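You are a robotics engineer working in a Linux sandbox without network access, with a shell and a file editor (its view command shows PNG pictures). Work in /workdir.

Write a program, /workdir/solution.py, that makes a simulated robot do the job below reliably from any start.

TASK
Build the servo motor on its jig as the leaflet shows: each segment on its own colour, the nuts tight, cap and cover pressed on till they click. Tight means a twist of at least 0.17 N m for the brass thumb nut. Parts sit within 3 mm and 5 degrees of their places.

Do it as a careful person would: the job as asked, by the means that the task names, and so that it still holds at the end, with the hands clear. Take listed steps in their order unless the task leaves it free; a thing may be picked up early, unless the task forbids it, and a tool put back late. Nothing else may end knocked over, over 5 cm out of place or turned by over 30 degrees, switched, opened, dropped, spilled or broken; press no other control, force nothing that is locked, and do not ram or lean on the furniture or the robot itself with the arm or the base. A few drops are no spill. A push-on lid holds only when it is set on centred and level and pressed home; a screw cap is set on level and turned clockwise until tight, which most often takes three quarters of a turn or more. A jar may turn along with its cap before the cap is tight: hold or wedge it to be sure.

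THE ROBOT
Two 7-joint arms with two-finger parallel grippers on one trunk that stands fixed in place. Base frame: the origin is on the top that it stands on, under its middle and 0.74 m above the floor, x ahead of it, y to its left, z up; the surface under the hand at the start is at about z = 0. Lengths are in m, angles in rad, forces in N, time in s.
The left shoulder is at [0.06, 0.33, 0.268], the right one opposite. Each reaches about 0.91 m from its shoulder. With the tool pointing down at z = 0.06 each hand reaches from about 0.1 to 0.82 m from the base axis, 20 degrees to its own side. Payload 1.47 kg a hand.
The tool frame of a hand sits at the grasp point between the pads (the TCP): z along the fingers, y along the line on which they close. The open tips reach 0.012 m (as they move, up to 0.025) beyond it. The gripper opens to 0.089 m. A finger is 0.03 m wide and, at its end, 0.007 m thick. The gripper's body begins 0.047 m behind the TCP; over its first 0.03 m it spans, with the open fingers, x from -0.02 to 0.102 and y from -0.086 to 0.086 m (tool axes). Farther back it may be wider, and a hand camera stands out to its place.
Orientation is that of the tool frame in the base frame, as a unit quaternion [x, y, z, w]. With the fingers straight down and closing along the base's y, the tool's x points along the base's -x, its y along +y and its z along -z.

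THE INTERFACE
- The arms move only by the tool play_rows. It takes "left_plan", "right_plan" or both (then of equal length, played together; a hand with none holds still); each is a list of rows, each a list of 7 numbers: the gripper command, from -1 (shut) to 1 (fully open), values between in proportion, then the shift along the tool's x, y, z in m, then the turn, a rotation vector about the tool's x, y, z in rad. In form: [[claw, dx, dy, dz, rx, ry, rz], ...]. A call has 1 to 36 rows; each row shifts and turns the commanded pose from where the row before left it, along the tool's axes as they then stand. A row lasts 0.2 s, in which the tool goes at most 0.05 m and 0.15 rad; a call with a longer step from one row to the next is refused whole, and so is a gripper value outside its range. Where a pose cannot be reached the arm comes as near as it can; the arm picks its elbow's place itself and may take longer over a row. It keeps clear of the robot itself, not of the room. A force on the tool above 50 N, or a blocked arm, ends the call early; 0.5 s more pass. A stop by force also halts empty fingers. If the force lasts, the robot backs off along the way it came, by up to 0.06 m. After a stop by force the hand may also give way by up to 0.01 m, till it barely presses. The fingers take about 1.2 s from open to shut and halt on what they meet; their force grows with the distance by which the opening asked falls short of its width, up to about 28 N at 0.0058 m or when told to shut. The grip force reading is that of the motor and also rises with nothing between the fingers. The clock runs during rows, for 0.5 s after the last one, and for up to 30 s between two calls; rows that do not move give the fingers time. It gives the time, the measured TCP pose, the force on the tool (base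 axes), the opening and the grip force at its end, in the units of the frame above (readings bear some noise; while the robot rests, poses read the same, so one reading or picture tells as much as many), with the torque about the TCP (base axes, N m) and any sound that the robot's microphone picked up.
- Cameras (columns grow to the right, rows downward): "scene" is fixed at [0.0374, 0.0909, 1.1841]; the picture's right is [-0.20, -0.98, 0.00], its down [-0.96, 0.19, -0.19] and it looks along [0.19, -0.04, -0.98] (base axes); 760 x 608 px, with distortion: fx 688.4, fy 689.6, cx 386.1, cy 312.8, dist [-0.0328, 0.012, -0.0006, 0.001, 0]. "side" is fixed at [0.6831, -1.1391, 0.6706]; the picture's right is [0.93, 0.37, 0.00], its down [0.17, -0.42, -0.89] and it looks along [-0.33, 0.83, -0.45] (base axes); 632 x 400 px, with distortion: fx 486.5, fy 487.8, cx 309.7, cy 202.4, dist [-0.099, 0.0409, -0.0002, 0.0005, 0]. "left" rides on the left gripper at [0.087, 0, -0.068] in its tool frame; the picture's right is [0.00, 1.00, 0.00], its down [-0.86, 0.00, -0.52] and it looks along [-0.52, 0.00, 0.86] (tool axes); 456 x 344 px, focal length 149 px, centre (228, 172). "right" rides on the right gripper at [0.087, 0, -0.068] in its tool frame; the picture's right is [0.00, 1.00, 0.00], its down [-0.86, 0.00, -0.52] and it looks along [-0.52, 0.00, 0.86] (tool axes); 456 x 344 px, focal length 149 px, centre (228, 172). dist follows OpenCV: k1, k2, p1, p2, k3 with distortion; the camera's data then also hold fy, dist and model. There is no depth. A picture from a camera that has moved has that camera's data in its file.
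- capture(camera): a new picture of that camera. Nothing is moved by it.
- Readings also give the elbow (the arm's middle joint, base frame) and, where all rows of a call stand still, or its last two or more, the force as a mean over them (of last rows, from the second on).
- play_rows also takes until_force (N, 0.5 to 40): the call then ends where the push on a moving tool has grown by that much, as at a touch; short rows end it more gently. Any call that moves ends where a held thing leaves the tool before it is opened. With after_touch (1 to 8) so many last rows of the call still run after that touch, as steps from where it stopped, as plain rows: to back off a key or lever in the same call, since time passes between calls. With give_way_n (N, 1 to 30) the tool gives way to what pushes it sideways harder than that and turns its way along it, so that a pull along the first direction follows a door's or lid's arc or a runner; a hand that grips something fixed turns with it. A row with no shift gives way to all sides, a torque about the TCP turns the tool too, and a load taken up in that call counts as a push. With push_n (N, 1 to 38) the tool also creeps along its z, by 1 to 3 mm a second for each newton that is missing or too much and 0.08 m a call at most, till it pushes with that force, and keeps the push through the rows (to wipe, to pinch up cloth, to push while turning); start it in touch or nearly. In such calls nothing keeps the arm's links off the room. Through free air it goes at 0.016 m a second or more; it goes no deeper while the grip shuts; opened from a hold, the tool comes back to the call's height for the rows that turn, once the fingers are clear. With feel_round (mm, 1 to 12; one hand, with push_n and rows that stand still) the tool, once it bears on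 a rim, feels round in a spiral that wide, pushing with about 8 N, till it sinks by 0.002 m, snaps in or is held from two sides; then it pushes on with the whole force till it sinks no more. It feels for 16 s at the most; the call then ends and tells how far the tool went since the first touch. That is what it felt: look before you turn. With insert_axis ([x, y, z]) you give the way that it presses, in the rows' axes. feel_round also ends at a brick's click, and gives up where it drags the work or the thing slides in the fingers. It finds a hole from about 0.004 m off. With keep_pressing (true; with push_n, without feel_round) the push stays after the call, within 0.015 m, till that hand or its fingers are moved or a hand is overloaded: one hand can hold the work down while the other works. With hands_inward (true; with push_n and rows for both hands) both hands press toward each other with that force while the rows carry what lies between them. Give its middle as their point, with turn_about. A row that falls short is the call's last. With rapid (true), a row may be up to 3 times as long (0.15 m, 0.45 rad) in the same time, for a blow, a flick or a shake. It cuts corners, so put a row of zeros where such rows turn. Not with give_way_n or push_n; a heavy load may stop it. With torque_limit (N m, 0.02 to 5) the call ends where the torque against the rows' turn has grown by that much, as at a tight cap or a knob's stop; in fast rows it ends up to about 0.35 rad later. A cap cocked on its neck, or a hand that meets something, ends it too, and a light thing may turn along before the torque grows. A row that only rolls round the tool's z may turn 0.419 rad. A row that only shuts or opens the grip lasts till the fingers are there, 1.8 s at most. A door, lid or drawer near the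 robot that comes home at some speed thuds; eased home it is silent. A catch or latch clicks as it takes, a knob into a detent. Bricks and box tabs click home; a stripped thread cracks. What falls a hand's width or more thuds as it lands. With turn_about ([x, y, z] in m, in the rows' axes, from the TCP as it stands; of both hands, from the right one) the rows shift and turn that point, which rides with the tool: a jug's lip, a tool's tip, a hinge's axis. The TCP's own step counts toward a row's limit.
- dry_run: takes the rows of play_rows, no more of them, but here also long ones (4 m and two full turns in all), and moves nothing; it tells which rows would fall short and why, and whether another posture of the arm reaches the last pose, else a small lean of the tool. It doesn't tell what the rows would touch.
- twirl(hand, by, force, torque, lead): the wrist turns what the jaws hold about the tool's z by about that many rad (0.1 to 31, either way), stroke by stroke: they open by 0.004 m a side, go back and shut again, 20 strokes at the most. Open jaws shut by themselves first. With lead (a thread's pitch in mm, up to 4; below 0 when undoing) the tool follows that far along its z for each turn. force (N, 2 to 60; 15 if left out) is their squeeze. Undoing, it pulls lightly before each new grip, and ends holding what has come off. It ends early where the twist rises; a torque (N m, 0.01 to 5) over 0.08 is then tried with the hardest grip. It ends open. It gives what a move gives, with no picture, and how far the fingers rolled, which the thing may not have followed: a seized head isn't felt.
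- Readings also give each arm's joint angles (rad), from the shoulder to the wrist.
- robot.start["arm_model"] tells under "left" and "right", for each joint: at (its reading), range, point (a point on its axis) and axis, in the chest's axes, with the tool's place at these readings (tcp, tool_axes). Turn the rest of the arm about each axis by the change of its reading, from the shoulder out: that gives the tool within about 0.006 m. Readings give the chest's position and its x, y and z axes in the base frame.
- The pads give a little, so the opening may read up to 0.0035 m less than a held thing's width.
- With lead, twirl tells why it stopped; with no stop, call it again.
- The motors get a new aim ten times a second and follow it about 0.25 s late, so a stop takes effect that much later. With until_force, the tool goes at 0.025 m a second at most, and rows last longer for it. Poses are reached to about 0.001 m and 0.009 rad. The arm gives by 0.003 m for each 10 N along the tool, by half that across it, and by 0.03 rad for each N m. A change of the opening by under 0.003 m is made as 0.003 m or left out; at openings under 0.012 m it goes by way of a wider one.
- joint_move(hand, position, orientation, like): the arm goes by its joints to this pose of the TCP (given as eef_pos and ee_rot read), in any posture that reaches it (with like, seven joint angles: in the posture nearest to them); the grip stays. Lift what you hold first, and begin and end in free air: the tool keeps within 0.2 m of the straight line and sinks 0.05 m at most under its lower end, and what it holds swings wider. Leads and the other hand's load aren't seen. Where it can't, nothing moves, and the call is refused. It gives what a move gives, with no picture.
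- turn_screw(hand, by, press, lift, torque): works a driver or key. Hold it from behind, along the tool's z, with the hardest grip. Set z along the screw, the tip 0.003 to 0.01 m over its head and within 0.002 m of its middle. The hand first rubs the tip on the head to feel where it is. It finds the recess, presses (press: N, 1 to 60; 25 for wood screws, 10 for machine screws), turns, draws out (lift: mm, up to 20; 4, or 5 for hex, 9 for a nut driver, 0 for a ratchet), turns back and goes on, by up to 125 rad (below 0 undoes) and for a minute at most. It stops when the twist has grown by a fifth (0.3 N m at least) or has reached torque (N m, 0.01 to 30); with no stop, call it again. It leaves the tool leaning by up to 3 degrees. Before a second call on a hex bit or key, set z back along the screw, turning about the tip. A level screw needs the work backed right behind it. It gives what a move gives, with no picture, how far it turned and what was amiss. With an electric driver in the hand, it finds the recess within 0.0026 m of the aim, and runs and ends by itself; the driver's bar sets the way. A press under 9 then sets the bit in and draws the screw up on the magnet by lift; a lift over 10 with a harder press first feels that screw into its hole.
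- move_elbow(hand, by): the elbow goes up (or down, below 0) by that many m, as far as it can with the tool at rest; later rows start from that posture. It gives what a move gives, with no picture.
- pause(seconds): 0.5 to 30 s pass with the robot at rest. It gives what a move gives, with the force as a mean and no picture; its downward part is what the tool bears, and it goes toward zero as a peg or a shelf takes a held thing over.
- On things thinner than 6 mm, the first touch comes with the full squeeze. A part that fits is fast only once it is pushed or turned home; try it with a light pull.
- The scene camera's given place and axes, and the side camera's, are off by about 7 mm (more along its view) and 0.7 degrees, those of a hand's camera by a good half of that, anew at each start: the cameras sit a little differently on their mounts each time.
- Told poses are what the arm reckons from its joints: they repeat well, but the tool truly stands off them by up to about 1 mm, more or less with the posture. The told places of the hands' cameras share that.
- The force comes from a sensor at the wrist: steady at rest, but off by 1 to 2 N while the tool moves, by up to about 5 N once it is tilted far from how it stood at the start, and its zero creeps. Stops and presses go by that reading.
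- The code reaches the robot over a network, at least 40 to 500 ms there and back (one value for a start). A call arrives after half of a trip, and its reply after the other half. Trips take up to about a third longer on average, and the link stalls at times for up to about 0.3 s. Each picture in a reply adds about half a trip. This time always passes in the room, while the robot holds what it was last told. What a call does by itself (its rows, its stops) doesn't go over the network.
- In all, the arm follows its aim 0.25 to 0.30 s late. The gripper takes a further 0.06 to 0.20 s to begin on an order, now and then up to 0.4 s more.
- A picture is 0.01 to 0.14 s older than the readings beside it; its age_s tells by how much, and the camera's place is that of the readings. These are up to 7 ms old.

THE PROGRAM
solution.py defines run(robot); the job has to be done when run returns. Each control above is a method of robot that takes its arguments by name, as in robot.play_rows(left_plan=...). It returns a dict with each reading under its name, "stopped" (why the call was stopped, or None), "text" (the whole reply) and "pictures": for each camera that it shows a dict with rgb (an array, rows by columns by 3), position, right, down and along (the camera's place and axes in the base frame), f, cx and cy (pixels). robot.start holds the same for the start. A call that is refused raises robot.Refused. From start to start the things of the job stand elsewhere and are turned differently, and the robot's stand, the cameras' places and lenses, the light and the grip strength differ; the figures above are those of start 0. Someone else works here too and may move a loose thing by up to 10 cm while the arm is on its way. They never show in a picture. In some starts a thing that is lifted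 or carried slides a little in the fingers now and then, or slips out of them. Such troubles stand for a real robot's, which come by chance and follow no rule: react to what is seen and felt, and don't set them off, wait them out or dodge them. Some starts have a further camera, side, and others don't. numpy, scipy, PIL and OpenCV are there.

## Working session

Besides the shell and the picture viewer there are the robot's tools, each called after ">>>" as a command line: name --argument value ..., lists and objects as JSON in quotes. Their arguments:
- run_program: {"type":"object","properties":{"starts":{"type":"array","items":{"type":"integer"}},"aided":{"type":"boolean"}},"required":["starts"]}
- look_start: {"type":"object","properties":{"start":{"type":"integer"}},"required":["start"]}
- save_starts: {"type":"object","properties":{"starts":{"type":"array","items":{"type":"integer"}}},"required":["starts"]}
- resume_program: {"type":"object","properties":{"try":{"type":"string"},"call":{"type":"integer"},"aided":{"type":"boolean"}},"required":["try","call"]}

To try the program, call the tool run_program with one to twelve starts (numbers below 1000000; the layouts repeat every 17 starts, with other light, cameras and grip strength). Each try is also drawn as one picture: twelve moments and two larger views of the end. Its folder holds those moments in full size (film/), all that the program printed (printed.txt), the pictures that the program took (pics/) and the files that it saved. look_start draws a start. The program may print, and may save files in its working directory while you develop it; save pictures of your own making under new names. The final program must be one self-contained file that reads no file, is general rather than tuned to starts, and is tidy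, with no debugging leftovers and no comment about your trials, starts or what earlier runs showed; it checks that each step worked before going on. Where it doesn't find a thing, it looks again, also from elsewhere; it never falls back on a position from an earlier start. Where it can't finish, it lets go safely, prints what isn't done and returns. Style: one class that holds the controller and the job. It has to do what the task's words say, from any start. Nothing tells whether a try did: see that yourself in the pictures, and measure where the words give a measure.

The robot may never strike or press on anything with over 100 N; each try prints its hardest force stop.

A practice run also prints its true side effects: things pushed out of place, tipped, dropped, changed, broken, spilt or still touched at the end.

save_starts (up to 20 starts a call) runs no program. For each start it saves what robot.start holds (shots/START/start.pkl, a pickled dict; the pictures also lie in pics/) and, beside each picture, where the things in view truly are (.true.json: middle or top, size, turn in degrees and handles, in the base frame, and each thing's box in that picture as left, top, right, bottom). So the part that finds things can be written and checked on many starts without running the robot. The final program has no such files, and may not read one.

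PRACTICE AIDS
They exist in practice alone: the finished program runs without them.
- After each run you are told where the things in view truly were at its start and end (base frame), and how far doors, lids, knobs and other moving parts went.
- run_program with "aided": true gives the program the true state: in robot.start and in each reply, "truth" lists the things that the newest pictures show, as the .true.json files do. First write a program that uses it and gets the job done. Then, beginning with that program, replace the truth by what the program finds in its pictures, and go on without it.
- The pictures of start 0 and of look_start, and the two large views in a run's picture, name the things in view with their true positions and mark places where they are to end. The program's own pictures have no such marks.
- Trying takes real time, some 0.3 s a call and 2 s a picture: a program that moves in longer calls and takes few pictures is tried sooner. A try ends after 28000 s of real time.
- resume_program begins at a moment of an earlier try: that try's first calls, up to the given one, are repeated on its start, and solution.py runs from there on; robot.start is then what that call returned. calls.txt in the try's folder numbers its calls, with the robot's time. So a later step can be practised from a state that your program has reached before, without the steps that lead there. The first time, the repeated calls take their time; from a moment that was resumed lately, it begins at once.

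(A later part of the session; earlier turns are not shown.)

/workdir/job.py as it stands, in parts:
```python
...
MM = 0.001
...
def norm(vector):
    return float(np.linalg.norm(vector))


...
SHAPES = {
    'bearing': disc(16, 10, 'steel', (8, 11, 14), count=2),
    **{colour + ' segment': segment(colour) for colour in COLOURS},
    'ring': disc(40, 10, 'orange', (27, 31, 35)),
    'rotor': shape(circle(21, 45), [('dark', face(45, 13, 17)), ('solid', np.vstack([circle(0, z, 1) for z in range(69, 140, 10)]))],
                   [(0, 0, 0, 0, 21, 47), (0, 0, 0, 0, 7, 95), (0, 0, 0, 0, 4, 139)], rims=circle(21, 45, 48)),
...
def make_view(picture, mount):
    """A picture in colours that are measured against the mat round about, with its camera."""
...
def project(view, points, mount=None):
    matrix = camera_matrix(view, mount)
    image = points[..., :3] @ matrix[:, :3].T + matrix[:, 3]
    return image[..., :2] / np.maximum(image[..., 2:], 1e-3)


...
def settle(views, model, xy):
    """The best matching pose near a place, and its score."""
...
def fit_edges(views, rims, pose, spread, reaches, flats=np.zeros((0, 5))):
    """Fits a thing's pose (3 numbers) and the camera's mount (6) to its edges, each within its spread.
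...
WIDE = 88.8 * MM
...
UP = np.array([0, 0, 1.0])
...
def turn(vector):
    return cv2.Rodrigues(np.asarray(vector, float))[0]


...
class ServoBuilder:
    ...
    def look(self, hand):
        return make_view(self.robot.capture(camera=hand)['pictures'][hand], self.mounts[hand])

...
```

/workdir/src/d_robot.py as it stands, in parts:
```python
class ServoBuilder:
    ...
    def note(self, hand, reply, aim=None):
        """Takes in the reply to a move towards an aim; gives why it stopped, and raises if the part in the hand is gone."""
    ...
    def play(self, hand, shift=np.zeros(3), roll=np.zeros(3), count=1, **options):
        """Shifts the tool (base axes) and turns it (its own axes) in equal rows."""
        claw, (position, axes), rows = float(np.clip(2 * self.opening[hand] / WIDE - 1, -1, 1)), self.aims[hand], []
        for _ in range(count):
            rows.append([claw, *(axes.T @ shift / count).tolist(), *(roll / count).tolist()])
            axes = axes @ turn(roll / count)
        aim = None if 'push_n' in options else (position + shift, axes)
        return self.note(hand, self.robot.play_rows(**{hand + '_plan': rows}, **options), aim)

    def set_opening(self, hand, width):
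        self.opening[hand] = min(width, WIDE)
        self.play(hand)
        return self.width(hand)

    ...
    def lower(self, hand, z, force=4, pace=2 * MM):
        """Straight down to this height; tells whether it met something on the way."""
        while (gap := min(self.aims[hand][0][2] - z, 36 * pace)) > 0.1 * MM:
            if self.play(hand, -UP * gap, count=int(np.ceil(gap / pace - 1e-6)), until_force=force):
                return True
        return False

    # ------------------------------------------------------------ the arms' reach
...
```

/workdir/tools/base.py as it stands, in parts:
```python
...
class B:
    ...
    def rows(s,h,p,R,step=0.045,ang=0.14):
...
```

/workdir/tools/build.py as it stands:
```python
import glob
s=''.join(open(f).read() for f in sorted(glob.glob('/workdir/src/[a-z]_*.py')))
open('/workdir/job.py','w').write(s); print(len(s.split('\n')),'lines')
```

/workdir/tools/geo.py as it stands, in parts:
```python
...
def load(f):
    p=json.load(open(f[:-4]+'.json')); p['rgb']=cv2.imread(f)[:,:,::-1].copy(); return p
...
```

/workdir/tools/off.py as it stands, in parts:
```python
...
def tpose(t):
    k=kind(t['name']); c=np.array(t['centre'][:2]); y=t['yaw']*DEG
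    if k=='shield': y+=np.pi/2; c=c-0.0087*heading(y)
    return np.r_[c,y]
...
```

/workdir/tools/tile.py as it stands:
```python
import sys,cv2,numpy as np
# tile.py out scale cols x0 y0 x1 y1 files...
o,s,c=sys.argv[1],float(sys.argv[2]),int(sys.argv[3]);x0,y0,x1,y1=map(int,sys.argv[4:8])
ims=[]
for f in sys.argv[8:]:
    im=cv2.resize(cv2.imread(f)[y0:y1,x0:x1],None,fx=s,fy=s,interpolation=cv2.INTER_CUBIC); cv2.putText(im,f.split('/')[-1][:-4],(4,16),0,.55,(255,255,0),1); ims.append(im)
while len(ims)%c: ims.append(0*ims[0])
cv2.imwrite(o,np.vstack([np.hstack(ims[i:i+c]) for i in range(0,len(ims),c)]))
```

```bash
cd /workdir && cut -c1-220 runs/032_start1/log.txt | sed -n 4,200p | grep -v "^back" | head -120
```

```text
4 t=7 joint r [ 148.1 -648.4  361.3] y=106 w=88.9 F=[0.0, 0.0, 0.0]  [-1.3, -0.5, -0.0, 2.1, -0.0, 1.5, 0.0] 
5 t=9 play_ l [379.3 516.  359.8] y=-0 w=31.9 F=[0.0, 0.3, 0.1]   
6 t=12 joint l [411.2 322.  360.7] y=-120 w=31.9 F=[-0.3, 0.2, 0.3]  [-0.1, -0.4, 0.1, 2.1, 0.0, 1.5, 1.0] 
7 t=14 joint l [339.4 150.  359.9] y=120 w=31.9 F=[-0.3, 0.5, -0.4]  [0.5, -0.5, 0.0, 2.1, 0.0, 1.5, -0.5] 
8 t=16 play_ l [339.8 149.4 160.4] y=120 w=31.9 F=[0.0, -0.4, 0.0]   
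9 t=22 play_ l [339.9 150.3  59.9] y=120 w=31.9 F=[-0.4, 0.6, -0.4] {'until_force': 4}  
## 32 120 tipz 35.4 aim-meas [ 0.1 -0.3  0.6]
10 t=23 play_ l [339.8 150.1 160. ] y=120 w=31.9 F=[-0.3, 0.4, -0.2]   
11 t=24 joint l [340.  150.5 160.1] y=135 w=31.9 F=[-0.4, 0.5, 0.1]  [0.6, -0.4, 0.0, 2.6, 0.0, 0.9, -0.2] 
12 t=30 play_ l [340.2 149.9  60.3] y=135 w=31.9 F=[-0.1, -0.1, -0.1] {'until_force': 4}  
## 32 135 tipz 35.8 aim-meas [-0.2  0.1  0.2]
13 t=31 play_ l [339.4 150.4 159.8] y=135 w=31.9 F=[-0.3, 0.2, 0.2]   
14 t=33 joint l [340.3 149.9 159.8] y=165 w=31.9 F=[-0.1, 0.3, -0.4]  [0.6, -0.4, 0.0, 2.6, 0.0, 0.9, 0.3] 
15 t=38 play_ l [339.5 149.9  59.9] y=165 w=31.9 F=[-0.3, 0.2, 0.3] {'until_force': 4}  
## 32 165 tipz 35.4 aim-meas [0.5 0.1 0.6]
16 t=40 play_ l [339.1 150.6 159.4] y=165 w=31.9 F=[0.2, 0.0, -0.6]   
17 t=41 joint l [339.9 150.4 160. ] y=-180 w=31.9 F=[-0.5, 0.4, 0.0]  [0.5, -0.4, 0.0, 2.6, 0.0, 0.9, 0.6] 
18 t=46 play_ l [340.  150.2  60. ] y=-180 w=31.9 F=[0.0, -0.1, -0.2] {'until_force': 4}  
## 32 180 tipz 35.5 aim-meas [ 0.  -0.2  0.5]
19 t=48 play_ l [339.4 150.6 159.5] y=-180 w=31.9 F=[-0.2, 0.4, -0.3]   
20 t=49 joint l [339.8 150.6 159.6] y=-165 w=31.9 F=[-0.6, 0.1, -0.2]  [0.5, -0.4, 0.0, 2.6, 0.0, 0.9, 0.8] 
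21 t=54 play_ l [340.  150.3  59.9] y=-165 w=31.9 F=[-0.6, -0.3, 0.0] {'until_force': 4}  
## 32 195 tipz 35.4 aim-meas [ 0.  -0.3  0.6]
22 t=56 play_ l [339.5 150.6 159.7] y=-165 w=31.9 F=[0.2, 0.0, -0.3]   
23 t=57 joint l [339.7 150.2 159.7] y=-135 w=31.9 F=[0.0, 0.1, 0.3]  [0.5, -0.4, 0.0, 2.6, 0.0, 0.9, 1.3] 
24 t=63 play_ l [339.7 150.2  59.8] y=-135 w=31.9 F=[0.2, -0.1, 0.0] {'until_force': 4}  
## 32 225 tipz 35.3 aim-meas [ 0.3 -0.2  0.7]
25 t=64 play_ l [339.5 150.6 159.6] y=-135 w=31.9 F=[0.3, -0.1, -0.8]   
26 t=65 joint l [340.2 149.5 159.5] y=-120 w=31.9 F=[0.1, 0.0, -0.4]  [0.6, -0.4, 0.0, 2.6, 0.0, 0.9, 1.6] 
27 t=71 play_ l [339.8 149.5  61.9] y=-120 w=31.9 F=[-1.6, 0.1, -0.5] {'until_force': 4}  row 25: TOUCH
## 32 240 tipz 37.4 aim-meas [0.2 0.5 0. ]
28 t=73 play_ l [340.  150.2 161.3] y=-120 w=31.9 F=[0.2, 0.1, 0.3]   
29 t=74 play_ l [339.9 150.  160.9] y=-120 w=39.9 F=[0.0, 0.1, 0.2]   
30 t=77 joint l [339.9 149.9 160.6] y=120 w=39.9 F=[0.0, -0.2, 0.1]  [0.6, -0.4, -0.0, 2.6, -0.0, 0.9, -0.5] 
31 t=83 play_ l [340.3 150.3  59.6] y=120 w=39.9 F=[-0.1, -0.3, 0.2] {'until_force': 4}  
## 40 120 tipz 35.7 aim-meas [-0.3 -0.3  0.3]
32 t=84 play_ l [339.8 150.3 159.6] y=120 w=39.9 F=[-0.4, 0.0, 0.0]   
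33 t=85 joint l [340.5 149.6 160.4] y=135 w=39.9 F=[0.0, 0.2, -0.3]  [0.6, -0.4, 0.0, 2.6, 0.0, 0.9, -0.2] 
34 t=91 play_ l [340.  150.2  59. ] y=135 w=39.9 F=[-0.2, -0.5, -0.2] {'until_force': 4}  
## 40 135 tipz 35.1 aim-meas [ 0.  -0.2  0.9]
35 t=92 play_ l [340.1 149.8 159.1] y=135 w=39.9 F=[-0.4, -0.2, 0.3]   
36 t=94 joint l [339.8 150.1 159.9] y=165 w=39.9 F=[-0.1, 0.1, 0.0]  [0.6, -0.4, 0.0, 2.6, 0.0, 0.9, 0.3] 
37 t=99 play_ l [340.1 150.1  58.8] y=165 w=39.9 F=[-0.2, 0.4, 0.3] {'until_force': 4}  
## 40 165 tipz 34.9 aim-meas [-0.1 -0.1  1.1]
38 t=101 play_ l [339.  150.3 158.8] y=165 w=39.9 F=[-0.3, 0.4, -0.2]   
39 t=102 joint l [340.  149.6 160.1] y=180 w=39.9 F=[-0.6, 0.2, -0.5]  [0.6, -0.4, 0.0, 2.6, 0.0, 0.9, 0.6] 
40 t=108 play_ l [340.  149.9  58.5] y=180 w=39.9 F=[-0.7, 0.3, 0.5] {'until_force': 4}  
## 40 180 tipz 34.6 aim-meas [0.  0.1 1.4]
41 t=109 play_ l [339.7 150.5 158.1] y=180 w=39.9 F=[-0.3, -0.4, -0.6]   
42 t=110 joint l [339.6 150.4 159.8] y=-165 w=39.9 F=[-0.7, 0.2, -0.2]  [0.5, -0.4, 0.0, 2.6, 0.0, 0.9, 0.8] 
43 t=116 play_ l [340.1 150.   58.7] y=-165 w=39.9 F=[-0.4, 0.3, 0.3] {'until_force': 4}  
## 40 195 tipz 34.8 aim-meas [-0.1  0.   1.2]
44 t=117 play_ l [339.3 150.6 159.3] y=-165 w=39.9 F=[-0.4, -0.1, 0.0]   
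45 t=119 joint l [339.9 150.  160. ] y=-135 w=39.9 F=[-0.4, 0.1, 0.1]  [0.6, -0.4, 0.0, 2.6, 0.0, 0.9, 1.4] 
46 t=124 play_ l [340.1 150.   58.2] y=-135 w=39.9 F=[-0.5, 0.2, -0.1] {'until_force': 4}  
## 40 225 tipz 34.3 aim-meas [-0.1  0.   1.7]
47 t=126 play_ l [339.8 149.7 159.5] y=-135 w=39.9 F=[-0.7, 0.0, -0.1]   
48 t=127 joint l [339.8 149.5 159.7] y=-120 w=39.9 F=[-0.7, 0.0, 0.0]  [0.6, -0.4, 0.0, 2.6, 0.0, 0.9, 1.6] 
49 t=133 play_ l [339.9 149.8  62.1] y=-120 w=39.9 F=[-2.2, -0.2, -0.1] {'until_force': 4}  row 26: TOUCH
## 40 240 tipz 38.2 aim-meas [ 0.1  0.2 -0. ]
50 t=134 play_ l [339.4 150.3 160.6] y=-120 w=39.9 F=[-0.7, 0.0, -0.2]   
51 t=136 play_ l [339.4 150.5 250.9] y=-120 w=39.9 F=[-0.4, 0.5, 0.3]   
52 t=138 joint l [700.7 331.4 252.6] y=180 w=39.9 F=[-3.0, 0.1, 4.3]  [-0.0, 0.6, 0.0, 1.1, 0.0, 1.4, -0.0] 
53 t=139 play_ l [744.  331.6 251.3] y=-180 w=39.9 F=[-2.2, 1.1, 4.1]   
t: 139.4
left_eef_pos: [0.744, 0.3316, 0.2513]
left_ee_rot: [1.0, 0.001, 0.003, 0.001]
left_wrist_force: [-2.2, 1.1, 4.1]
left_wrist_torque: [-0.06, -0.18, 0.0]
left_grip_width: 0.0399
left_grip_force: 0.1
left_joint angles: [-0.003, 1.059, 0.002, 0.351, 0.0, 1.726, 0.0]
left_elbow: [0.3412, 0.3311, 0.366]
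left hand out of reach, approached as far as the arm can: row 3 (row 3: the arm is stretched; short by 0.016 m and 0.0 rad)
right_eef_pos: [0.1481, -0.6483, 0.3612]
right_ee_rot: [0.797, -0.604, -0.001, 0.0]
right_wrist_force: [-0.4, 0.3, -0.2]
right_wrist_torque: [-0.05, -0.07, -0.01]
right_grip_width: 0.0889
right_grip_force: 0.1
right_joint angles: [-1.25, -0.492, -0.037, 2.121, -0.019, 1.513, 0.016]
right_elbow: [0.029, -0.243, 0.5512]
left joints allow a turn about the tool's z of: [3.142, -3.142]
chest position: [-0.0001, -0.0001, 0.2681]
chest axes: [[1.0, 0.0, 0.0001], [0.0, 1.0, 0.0], [-0.0001, 0.0, 1.0]]
54 t=142 play_ l [623.6 330.1 249.1] y=-180 w=39.9 F=[-0.6, -0.1, 0.2]   
t: 141.5
left_eef_pos: [0.6236, 0.3301, 0.2491]
left_ee_rot: [1.0, 0.001, 0.002, 0.001]
left_wrist_force: [-0.6, -0.1, 0.2]
left_wrist_torque: [0.03, -0.09, 0.0]
left_grip_width: 0.0399
left_grip_force: 0.0
left_joint angles: [0.009, 0.304, -0.012, 1.593, 0.005, 1.241, -0.003]
left_elbow: [0.1971, 0.3291, 0.5317]
right_eef_pos: [0.1482, -0.6483, 0.3612]
right_ee_rot: [0.797, -0.604, -0.001, 0.0]
right_wrist_force: [-0.5, 0.4, -0.2]
right_wrist_torque: [-0.06, -0.08, 0.0]
right_grip_width: 0.0889
right_grip_force: 0.1
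right_joint angles: [-1.25, -0.492, -0.037, 2.121, -0.019, 1.513, 0.016]
right_elbow: [0.029, -0.243, 0.5512]
left joints allow a turn about the tool's z of: [3.142, -3.142]
chest position: [-0.0001, -0.0001, 0.2681]
chest axes: [[1.0, 0.0001, 0.0], [-0.0001, 1.0, 0.0], [0.0, 0.0, 1.0]]
```

```bash
cd /workdir && cat > solution.py <<'E'
import numpy as np
from scipy.spatial.transform import Rotation
def run(robot):
    p=np.array(robot.start['left_eef_pos']); q=Rotation.from_quat(robot.start['left_ee_rot'])
    for row in ([0,0,0.00004,0,0,0],[0,0,0.00014,0,0,0],[0,0,0.00116,0,0,0],[0,0,0,0,0,0.0004],[0,0,0,0,0,0.0014],[0,0,0,0,0,0.00414],[0,0,0,0,0,0.01006]):
      for o in ({},{'until_force':8}):
        r=robot.play_rows(left_plan=[[1]+row]*36,**o)
        p2=np.array(r['left_eef_pos']); q2=Rotation.from_quat(r['left_ee_rot'])
        print(np.round(np.array(row)[[2,5]]*36,5),np.round(p2-p,4),np.round((q.inv()*q2).as_rotvec()[2],3),end=' | ')
        p,q=p2,q2
      print()
E
```

```text
(no output)
```

>>> run_program --starts '[1]'

```text
start 1: the program ran to its end; ended at 109 s after 14 calls; force stops 0; side effects: none; picture: runs/033_start1/film.png
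truly, at the start (base frame, m): motor bearing middle [0.415, 0.511, 0.005], turned 90.0 degrees; motor bearing middle [0.149, 0.433, 0.005], turned 52.0 degrees; yellow stator segment middle [0.256, 0.605, 0.026], turned -27.0 degrees; green stator segment middle [0.319, 0.46, 0.026], turned -93.0 degrees; red stator segment middle [0.386, 0.264, 0.026], turned -166.0 degrees; yellow stator segment middle [0.258, 0.251, 0.026], turned 132.0 degrees; green stator segment middle [0.341, 0.56, 0.026], turned 105.0 degrees; red stator segment middle [0.308, 0.315, 0.026], turned -146.0 degrees; orange bus ring middle [0.583, 0.515, 0.005], turned -129.0 degrees; blue stator housing middle [0.121, -0.12, 0.034], turned -114.0 degrees; servo rotor middle [0.274, -0.052, 0.07], turned -87.0 degrees; front shield middle [0.571, -0.186, 0.014], turned -148.0 degrees; brown lip seal middle [0.247, -0.371, 0.005], turned 78.0 degrees; black shaft spacer middle [0.241, 0.089, 0.005], turned 29.0 degrees; toothed pulley middle [0.365, -0.288, 0.011], turned -151.0 degrees; brass thumb nut middle [0.433, 0.058, 0.007], turned 83.0 degrees
truly, at the end (base frame, m): motor bearing middle [0.415, 0.511, 0.005], turned 90.0 degrees; motor bearing middle [0.149, 0.433, 0.005], turned 52.0 degrees; yellow stator segment middle [0.256, 0.605, 0.026], turned -27.0 degrees; green stator segment middle [0.319, 0.46, 0.026], turned -93.0 degrees; red stator segment middle [0.386, 0.264, 0.026], turned -166.0 degrees; yellow stator segment middle [0.258, 0.251, 0.026], turned 132.0 degrees; green stator segment middle [0.341, 0.56, 0.026], turned 105.0 degrees; red stator segment middle [0.308, 0.315, 0.026], turned -146.0 degrees; orange bus ring middle [0.583, 0.515, 0.005], turned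 -129.0 degrees; blue stator housing middle [0.121, -0.12, 0.034], turned -114.0 degrees; servo rotor middle [0.274, -0.052, 0.07], turned -87.0 degrees; front shield middle [0.571, -0.186, 0.014], turned -148.0 degrees; brown lip seal middle [0.247, -0.371, 0.005], turned 78.0 degrees; black shaft spacer middle [0.241, 0.089, 0.005], turned 29.0 degrees; toothed pulley middle [0.365, -0.288, 0.011], turned -151.0 degrees; brass thumb nut middle [0.433, 0.058, 0.007], turned 83.0 degrees
[0.00144 0.     ] [-0.0002  0.0001  0.    ] 0.0 | [0.00144 0.     ] [0. 0. 0.] 0.0 | 
[0.00504 0.     ] [ 0.0002  0.     -0.0032] 0.0 | [0.00504 0.     ] [-0.0001  0.0002 -0.0041] 0.0 | 
[0.04176 0.     ] [ 0.0002  0.0003 -0.0431] 0.0 | [0.04176 0.     ] [ 0.0001 -0.0005 -0.0439] 0.002 | 
[0.     0.0144] [0.     0.     0.0003] 0.006 | [0.     0.0144] [ 0.      0.0001 -0.0001] 0.018 | 
[0.     0.0504] [ 0.      0.     -0.0002] 0.044 | [0.     0.0504] [-0.0001  0.      0.0011] 0.052 | 
[0.      0.14904] [ 0.0002  0.     -0.0005] 0.153 | [0.      0.14904] [-0.0004 -0.0001  0.0005] 0.153 | 
[0.      0.36216] [ 0.0004  0.0001 -0.0007] 0.363 | [0.      0.36216] [0.     0.0003 0.0004] 0.365 |
```

```bash
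cd /workdir && python3 - <<'E'
p='src/d_robot.py'; s=open(p).read()
old=s[s.index('        """Shifts the tool (base axes) and turns it (its own axes) in equal rows."""'):s.index("    def set_opening")]
new='''        """Shifts the tool (base axes) and turns it (its own axes) in equal rows, each making up for the rounding of the last."""
        claw, (position, axes), rows = float(np.clip(2 * self.opening[hand] / WIDE - 1, -1, 1)), self.aims[hand], []
        for point in np.linspace(position, position + shift, count + 1)[1:]:
            row = np.round(np.r_[(point - position) @ axes, roll / count], 4)
            rows.append([claw, *row.tolist()])
            position, axes = position + axes @ row[:3], axes @ turn(row[3:])
        reply = self.robot.play_rows(**{hand + '_plan': rows}, **options)
        return self.note(hand, reply, None if 'push_n' in options or 'out of reach' in reply['text'] else (position, axes))

'''
s=s.replace(old,new)
s=s.replace('''        while (gap := min(self.aims[hand][0][2] - z, 36 * pace)) > 0.1 * MM:
            if self.play(hand, -UP * gap, count=int(np.ceil(gap / pace - 1e-6)), until_force=force):
                return True
        return False
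''','''        for left in range(int(np.ceil((self.aims[hand][0][2] - z) / (36 * pace))), 0, -1):
            gap = (self.aims[hand][0][2] - z) / left
            if self.play(hand, -UP * gap, count=min(36, int(np.ceil(gap / pace))), until_force=force):
                return True
        return False
''')
open(p,'w').write(s)
E
python3 tools/build.py; cat tools/geo.py | head -30; ls runs/030_start1/*look.png | tail -8
cat > /tmp/t7.py <<'E'
import sys; sys.path[:0]=['/workdir/tools']
from off import *
def lv(f):
    j=json.load(open(f[:-4]+'.json')); p=dict(j); p['rgb']=cv2.imread(f)[:,:,::-1]
    return make_view(p,np.array(j['mount'])),j
for f in sorted(glob.glob('/workdir/runs/030_start1/*look.png'))[26:]:
    v,j=lv(f); 
    c=v.position[:2]
    ts=[t for t in j['truth'] if 'bearing' in t['name']]
    if not ts: continue
    t=min(ts,key=lambda t:norm(tpose(t)[:2]-c))
    if norm(tpose(t)[:2]-c)>0.03: print(f[-13:],'far'); continue
    m=SHAPES['bearing']; pose,score=settle([v],m,tpose(t)[:2]+0.001)
    n,a=fit_edges([v],m.rims,pose,(3*MM,3*MM,0),(4,3,2,1.5))
    print(f[-13:],'camz',round(v.position[2],3),(pose-tpose(t))[:2]*1000,round(score,2),(n[:2]-tpose(t)[:2])*1000,round(a,2),t['centre'],t['tilt'],project(v,np.array([t['centre']])))
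E
python3 /tmp/t7.py
```

```text
1117 lines
import numpy as np, cv2, json, pickle
def K(p): return np.array([[p['f'],0,p['cx']],[0,p.get('fy',p['f']),p['cy']],[0,0,1.]])
def Rm(p): return np.array([p['right'],p['down'],p['along']],float)
def ray(p,uv):
    uv=np.array(uv,float).reshape(-1,1,2)
    n=cv2.undistortPoints(uv,K(p),np.array(p.get('dist',np.zeros(5)),float)).reshape(-1,2)
    return np.c_[n,np.ones(len(n))]@Rm(p)
def back(p,uv,z):
    d=ray(p,uv); o=np.array(p['position'])
    return o+d*((z-o[2])/d[:,2])[:,None]
def proj(p,X):
    X=(np.array(X,float).reshape(-1,3)-np.array(p['position']))@Rm(p).T
    return cv2.projectPoints(X,np.zeros(3),np.zeros(3),K(p),np.array(p.get('dist',np.zeros(5)),float))[0].reshape(-1,2)
def load(f):
    p=json.load(open(f[:-4]+'.json')); p['rgb']=cv2.imread(f)[:,:,::-1].copy(); return p
def tri(ps,uvs):
    A=np.zeros((3,3));b=np.zeros(3)
    for p,uv in zip(ps,uvs):
        d=ray(p,uv)[0]; d/=np.linalg.norm(d); M=np.eye(3)-np.outer(d,d); A+=M; b+=M@np.array(p['position'])
    return np.linalg.solve(A,b)
runs/030_start1/0070_look.png
runs/030_start1/0073_look.png
runs/030_start1/0212_look.png
runs/030_start1/0219_look.png
runs/030_start1/0222_look.png
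runs/030_start1/0224_look.png
runs/030_start1/0231_look.png
runs/030_start1/0370_look.png
0073_look.png camz 0.133 [0. 0.] 0.78 [0.2 0.4] 0.67 [0.415, 0.511, 0.005] 0 [[231.9  74.7]]
0212_look.png camz 0.142 [0.  0.5] 0.86 [0.4 1.5] 0.44 [0.372, -0.144, 0.005] 0 [[230.7  75.4]]
0219_look.png far
0222_look.png far
0224_look.png far
0231_look.png camz 0.142 [0.5 0.5] 0.88 [0.1 1.6] 0.48 [0.372, -0.144, 0.005] 0 [[232.   74.2]]
0370_look.png camz 0.142 [-0.5  0.5] 0.89 [-0.5  1.3] 0.44 [0.373, -0.146, 0.005] 0 [[229.9  71.5]]
```

```bash
cd /workdir && python3 tools/tile.py /tmp/a.png 8 3 200 42 264 106 runs/030_start1/0073_look.png runs/030_start1/0212_look.png runs/030_start1/0370_look.png
```

```text
(no output)
```

View /tmp/a.png

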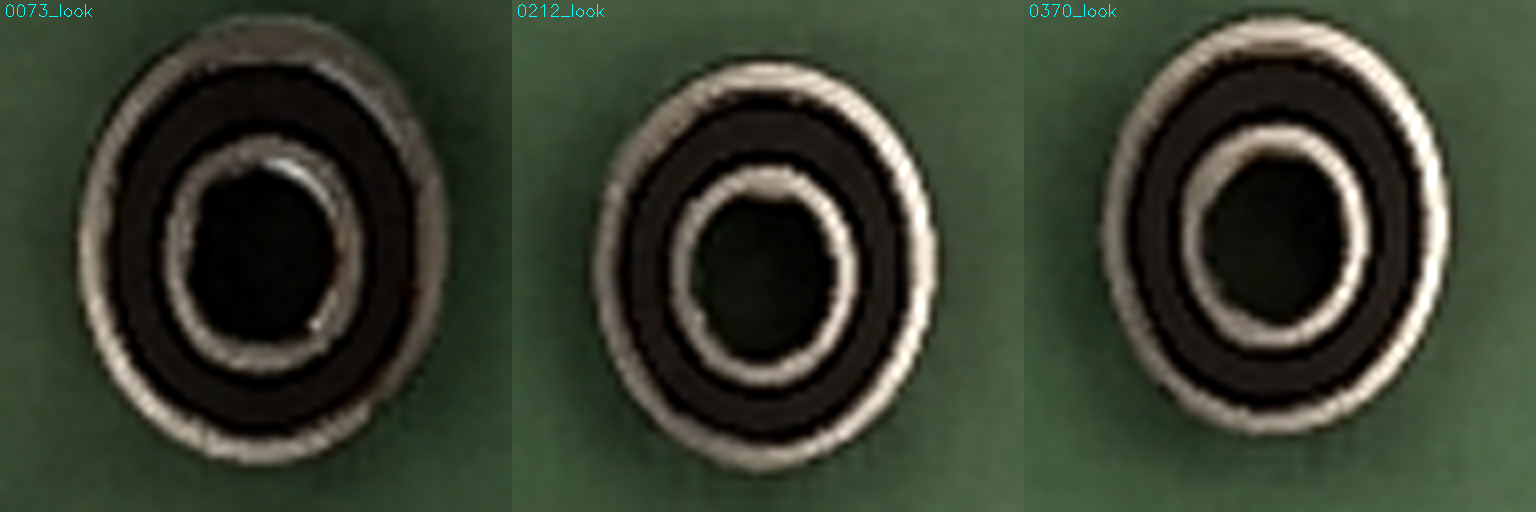

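```bash
cd /workdir && cat runs/025_start0/printed.txt | cut -c1-260 | head -40; echo ----; cat runs/026_start0/printed.txt | cut -c1-260 | head -40; echo ---; cat runs/027_start0/printed.txt | cut -c1-260 | head -30
```

```text
take [ 0.6 -0.1 -0.1] 0.0241 0.0241 [0.0, 0.4, -0.2]
down           t=439 p=[314.2 -45.8 144. ] tipz=119.1 w=24.1 F=[-0.6 -0.9  0.2] T=[ 0.01 -0.01  0.01] stopped in row 5 (right hand): the force on the tool changed by as much as was asked; the commanded pose now lies on the row's line, as far along as the tool 
    brass thumb nut [0.314, -0.045, 0.123] 102.0 1 [0.116, 0.13]
feel           t=442 p=[313.5 -47.3 138.8] tipz=113.9 w=24.1 F=[ 0.3 -0.1  0.9] T=[-0.02 -0.02  0.01] stopped in row 3 (right hand): it sank and bears again, or is held from two sides; the commanded pose is now the measured one []
['the right tool went since the first touch: [-0.0008, -0.0014, -0.0052]', 'stopped in row 3 (right hand): it sank and bears again, or is held from two sides; the commanded pose is now the measured one']
    brass thumb nut [0.313, -0.047, 0.118] 102.0 0 [0.111, 0.125]
twirl          t=505 p=[313.9 -47.  136.9] tipz=112.7 w=36.0 F=[0.4 0.2 0.5] T=[-0.04  0.05  0.  ] None []
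['fingers rolled: 18.675', 'strokes: 7']
    brass thumb nut [0.313, -0.047, 0.115] 111.0 0 [0.108, 0.122]
twirl          t=567 p=[314.1 -47.2 133.1] tipz=108.9 w=36.0 F=[0.1 0.4 0.2] T=[-0.06  0.    0.01] None []
['fingers rolled: 16.406', 'strokes: 6']
    brass thumb nut [0.313, -0.047, 0.113] -113.0 0 [0.106, 0.12]
twirl          t=601 p=[313.9 -47.3 133.1] tipz=108.9 w=36.4 F=[ 0.2 -0.1  0.5] T=[0.01 0.02 0.  ] the twist at the wrist rose to the torque asked for []
['fingers rolled: 3.299', 'strokes: 4', 'stopped: the twist at the wrist rose to the torque asked for']
    brass thumb nut [0.313, -0.047, 0.112] 64.0 0 [0.105, 0.119]
grip           t=602 p=[314.  -47.3 133.1] tipz=108.2 w=24.1 F=[ 0.4 -0.1  0.6] T=[0.   0.04 0.  ] None []
roll           t=608 p=[313.9 -47.5 133. ] tipz=108.1 w=23.7 F=[-0.1 -0.3  1.3] T=[-0.05 -0.01  0.12] None []
rest           t=609 p=[313.9 -47.5 133. ] tipz=108.1 w=23.7 F=[-0.1 -0.1  1.1] T=[-0.05  0.01  0.  ] None []
    brass thumb nut [0.313, -0.047, 0.112] 52.0 0 [0.105, 0.119]
----
    front shield [0.335, -0.008, 0.108] 150.0 3 [0.091, 0.124]
    brass thumb nut [0.313, -0.047, 0.112] 64.0 0 [0.105, 0.119]
-178.1629392387826
0.1 0.02 -179.4 [-0.09, 0.01, 0.03] [0.0, 0.4, 0.9] stopped in row 3 (right hand): the torque grew by the amount asked; th
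[-0.11, 0.02, 0.02]
    front shield [0.335, -0.008, 0.108] 150.0 3 [0.091, 0.125]
    brass thumb nut [0.313, -0.047, 0.112] 63.0 0 [0.105, 0.119]
0.15 0.02 179.3 [-0.11, 0.02, 0.06] [-0.1, -0.1, 1.2] stopped in row 3 (right hand): the torque grew by the amount asked; th
[-0.07, 0.03, 0.03]
    front shield [0.335, -0.008, 0.108] 150.0 4 [0.091, 0.125]
    brass thumb nut [0.313, -0.047, 0.112] 62.0 0 [0.105, 0.119]
0.2 0.02 176.4 [-0.03, -0.04, 0.02] [-0.3, 0.1, 0.6] stopped in row 4 (right hand): the torque grew by the amount asked; th
[-0.08, -0.03, 0.06]
    front shield [0.335, -0.008, 0.108] 150.0 4 [0.091, 0.125]
    brass thumb nut [0.313, -0.047, 0.112] 59.0 0 [0.105, 0.119]
0.25 0.02 159.7 [-0.03, 0.01, 0.16] [-0.1, 0.3, 0.9] 
[-0.04, -0.01, 0.07]
    front shield [0.335, -0.008, 0.108] 150.0 4 [0.091, 0.125]
    brass thumb nut [0.313, -0.047, 0.112] 47.0 0 [0.105, 0.119]
0.25 0.04 125.4 [-0.03, 0.03, 0.17] [-0.1, 0.3, 0.5] 
[-0.03, -0.04, 0.05]
    front shield [0.335, -0.008, 0.108] 150.0 4 [0.091, 0.126]
    brass thumb nut [0.313, -0.047, 0.112] 32.0 0 [0.105, 0.119]
0.3 0.04 90.8 [-0.04, -0.1, 0.11] [-0.6, 0.1, 0.8] 
[-0.01, 0.07, -0.02]
    front shield [0.335, -0.008, 0.108] 150.0 4 [0.091, 0.126]
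    brass thumb nut [0.313, -0.047, 0.112] 26.0 0 [0.105, 0.119]
0.35 0.04 56.4 [-0.08, 0.0, 0.08] [0.2, 1.3, 0.5] 
[-0.1, 0.07, 0.0]
    front shield [0.335, -0.008, 0.108] 150.0 5 [0.091, 0.126]
    brass thumb nut [0.313, -0.047, 0.112] 19.0 0 [0.105, 0.119]
---
take [-0.4 -0.2 -0.1] 0.0241 0.0241 [-0.1, 0.1, 0.2]
down           t=441 p=[313.3 -47.8 138.8] tipz=113.9 w=24.1 F=[ 0.2 -0.9  0.9] T=[-0.03 -0.02 -0.01] stopped in row 8 (right hand): the force on the tool changed by as much as was asked; the commanded pose now lies on the row's line, as far along as the tool 
feel           t=446 p=[313.2 -48.1 138.7] tipz=113.8 w=24.1 F=[-0.2  0.2  0.4] T=[ 0.01 -0.07 -0.01] stopped in row 3 (right hand): it sank and bears again, or is held from two sides; the commanded pose is now the measured one []
['fingers rolled: 18.675', 'strokes: 7']
['fingers rolled: 10.332', 'strokes: 5']
ran            t=569 p=[313.1 -46.8 134.2] tipz=110.0 w=36.0 F=[0.5 0.5 0.2] T=[-0.09  0.05  0.  ] None []
take [0.7 0.3 0.2] 0.0237 0.0237 [0.2, 0.2, -0.1]
short right [0.3941 0.0001 0.22  ] [ 0.0029 -0.0001 -0.001 ]
down           t=592 p=[394.5  -0.7 139.4] tipz=114.5 w=23.7 F=[0.8 0.2 1.4] T=[-0.03  0.06  0.02] stopped in row 8 (right hand): the force on the tool changed by as much as was asked; the commanded pose now lies on the row's line, as far along as the tool got
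feel           t=598 p=[394.4  -1.1 139.3] tipz=114.4 w=23.7 F=[0.5 0.9 0.6] T=[-0.1   0.01  0.02] stopped in row 3 (right hand): it sank and bears again, or is held from two sides; the commanded pose is now the measured one []
['fingers rolled: 18.675', 'strokes: 7']
['fingers rolled: 10.332', 'strokes: 5']
ran            t=721 p=[394.3  -0.2 133.6] tipz=109.3 w=35.6 F=[-0.4  0.4  0.5] T=[-0.07 -0.08  0.  ] None []
short right [ 0.248  -0.102   0.0319] [-0.0002  0.0037  0.0036]
short right [ 0.248  -0.102   0.0279] [0.0009 0.0053 0.0057]
short right [ 0.2497 -0.0967  0.22  ] [ 0.0002 -0.0032 -0.0138]
take [1.7 5.3 8.9] 0.0237 0.0237 [0.1, 0.6, -0.2]
down           t=740 p=[314.3  47.3 148.4] tipz=123.5 w=23.1 F=[ 3.1  4.2 -1.2] T=[ 0.11 -0.08  0.02] stopped in row 3 (right hand): the force on the tool changed by as much as was asked; the commanded pose now lies on the row's line, as far along as the tool 
feel           t=758 p=[314.8  47.6 148.5] tipz=123.6 w=23.1 F=[-0.6  3.4  1.5] T=[0.03 0.02 0.  ] None []
['fingers rolled: 1.082', 'strokes: 2', 'stopped: the grip shut on nothing']
ran            t=790 p=[315.7  48.  149.7] tipz=125.4 w=0.0 F=[1.  0.4 1.6] T=[-0.03  0.03 -0.02] the grip shut on nothing []
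    front shield [0.336, -0.008, 0.106] 150.0 0 [0.092, 0.119]
    brass thumb nut [0.313, 0.047, 0.118] -67.0 0 [0.111, 0.125]
    brass thumb nut [0.313, -0.047, 0.113] -122.0 0 [0.106, 0.12]
    brass thumb nut [0.394, 0.0, 0.113] 31.0 0 [0.106, 0.12]
short right [0.3131 0.0469 0.1434] [0.0005 0.0009 0.0058]
short right [0.3131 0.0469 0.1384] [0.0005 0.0009 0.0107]
STOPPED stopped in row 1 (right hand): the force on the tool passed its limit at 68 N (the readings are from after the stop); the commanded pose is now the measured one
short right [0.3131 0.0469 0.1334] [0.0001 0.0007 0.0159]
['stops so far: 1, the hardest at 68 N', 'fingers rolled: 0.0', 'strokes: 0', 'stopped: the jaws are shut, and hold nothing']
```

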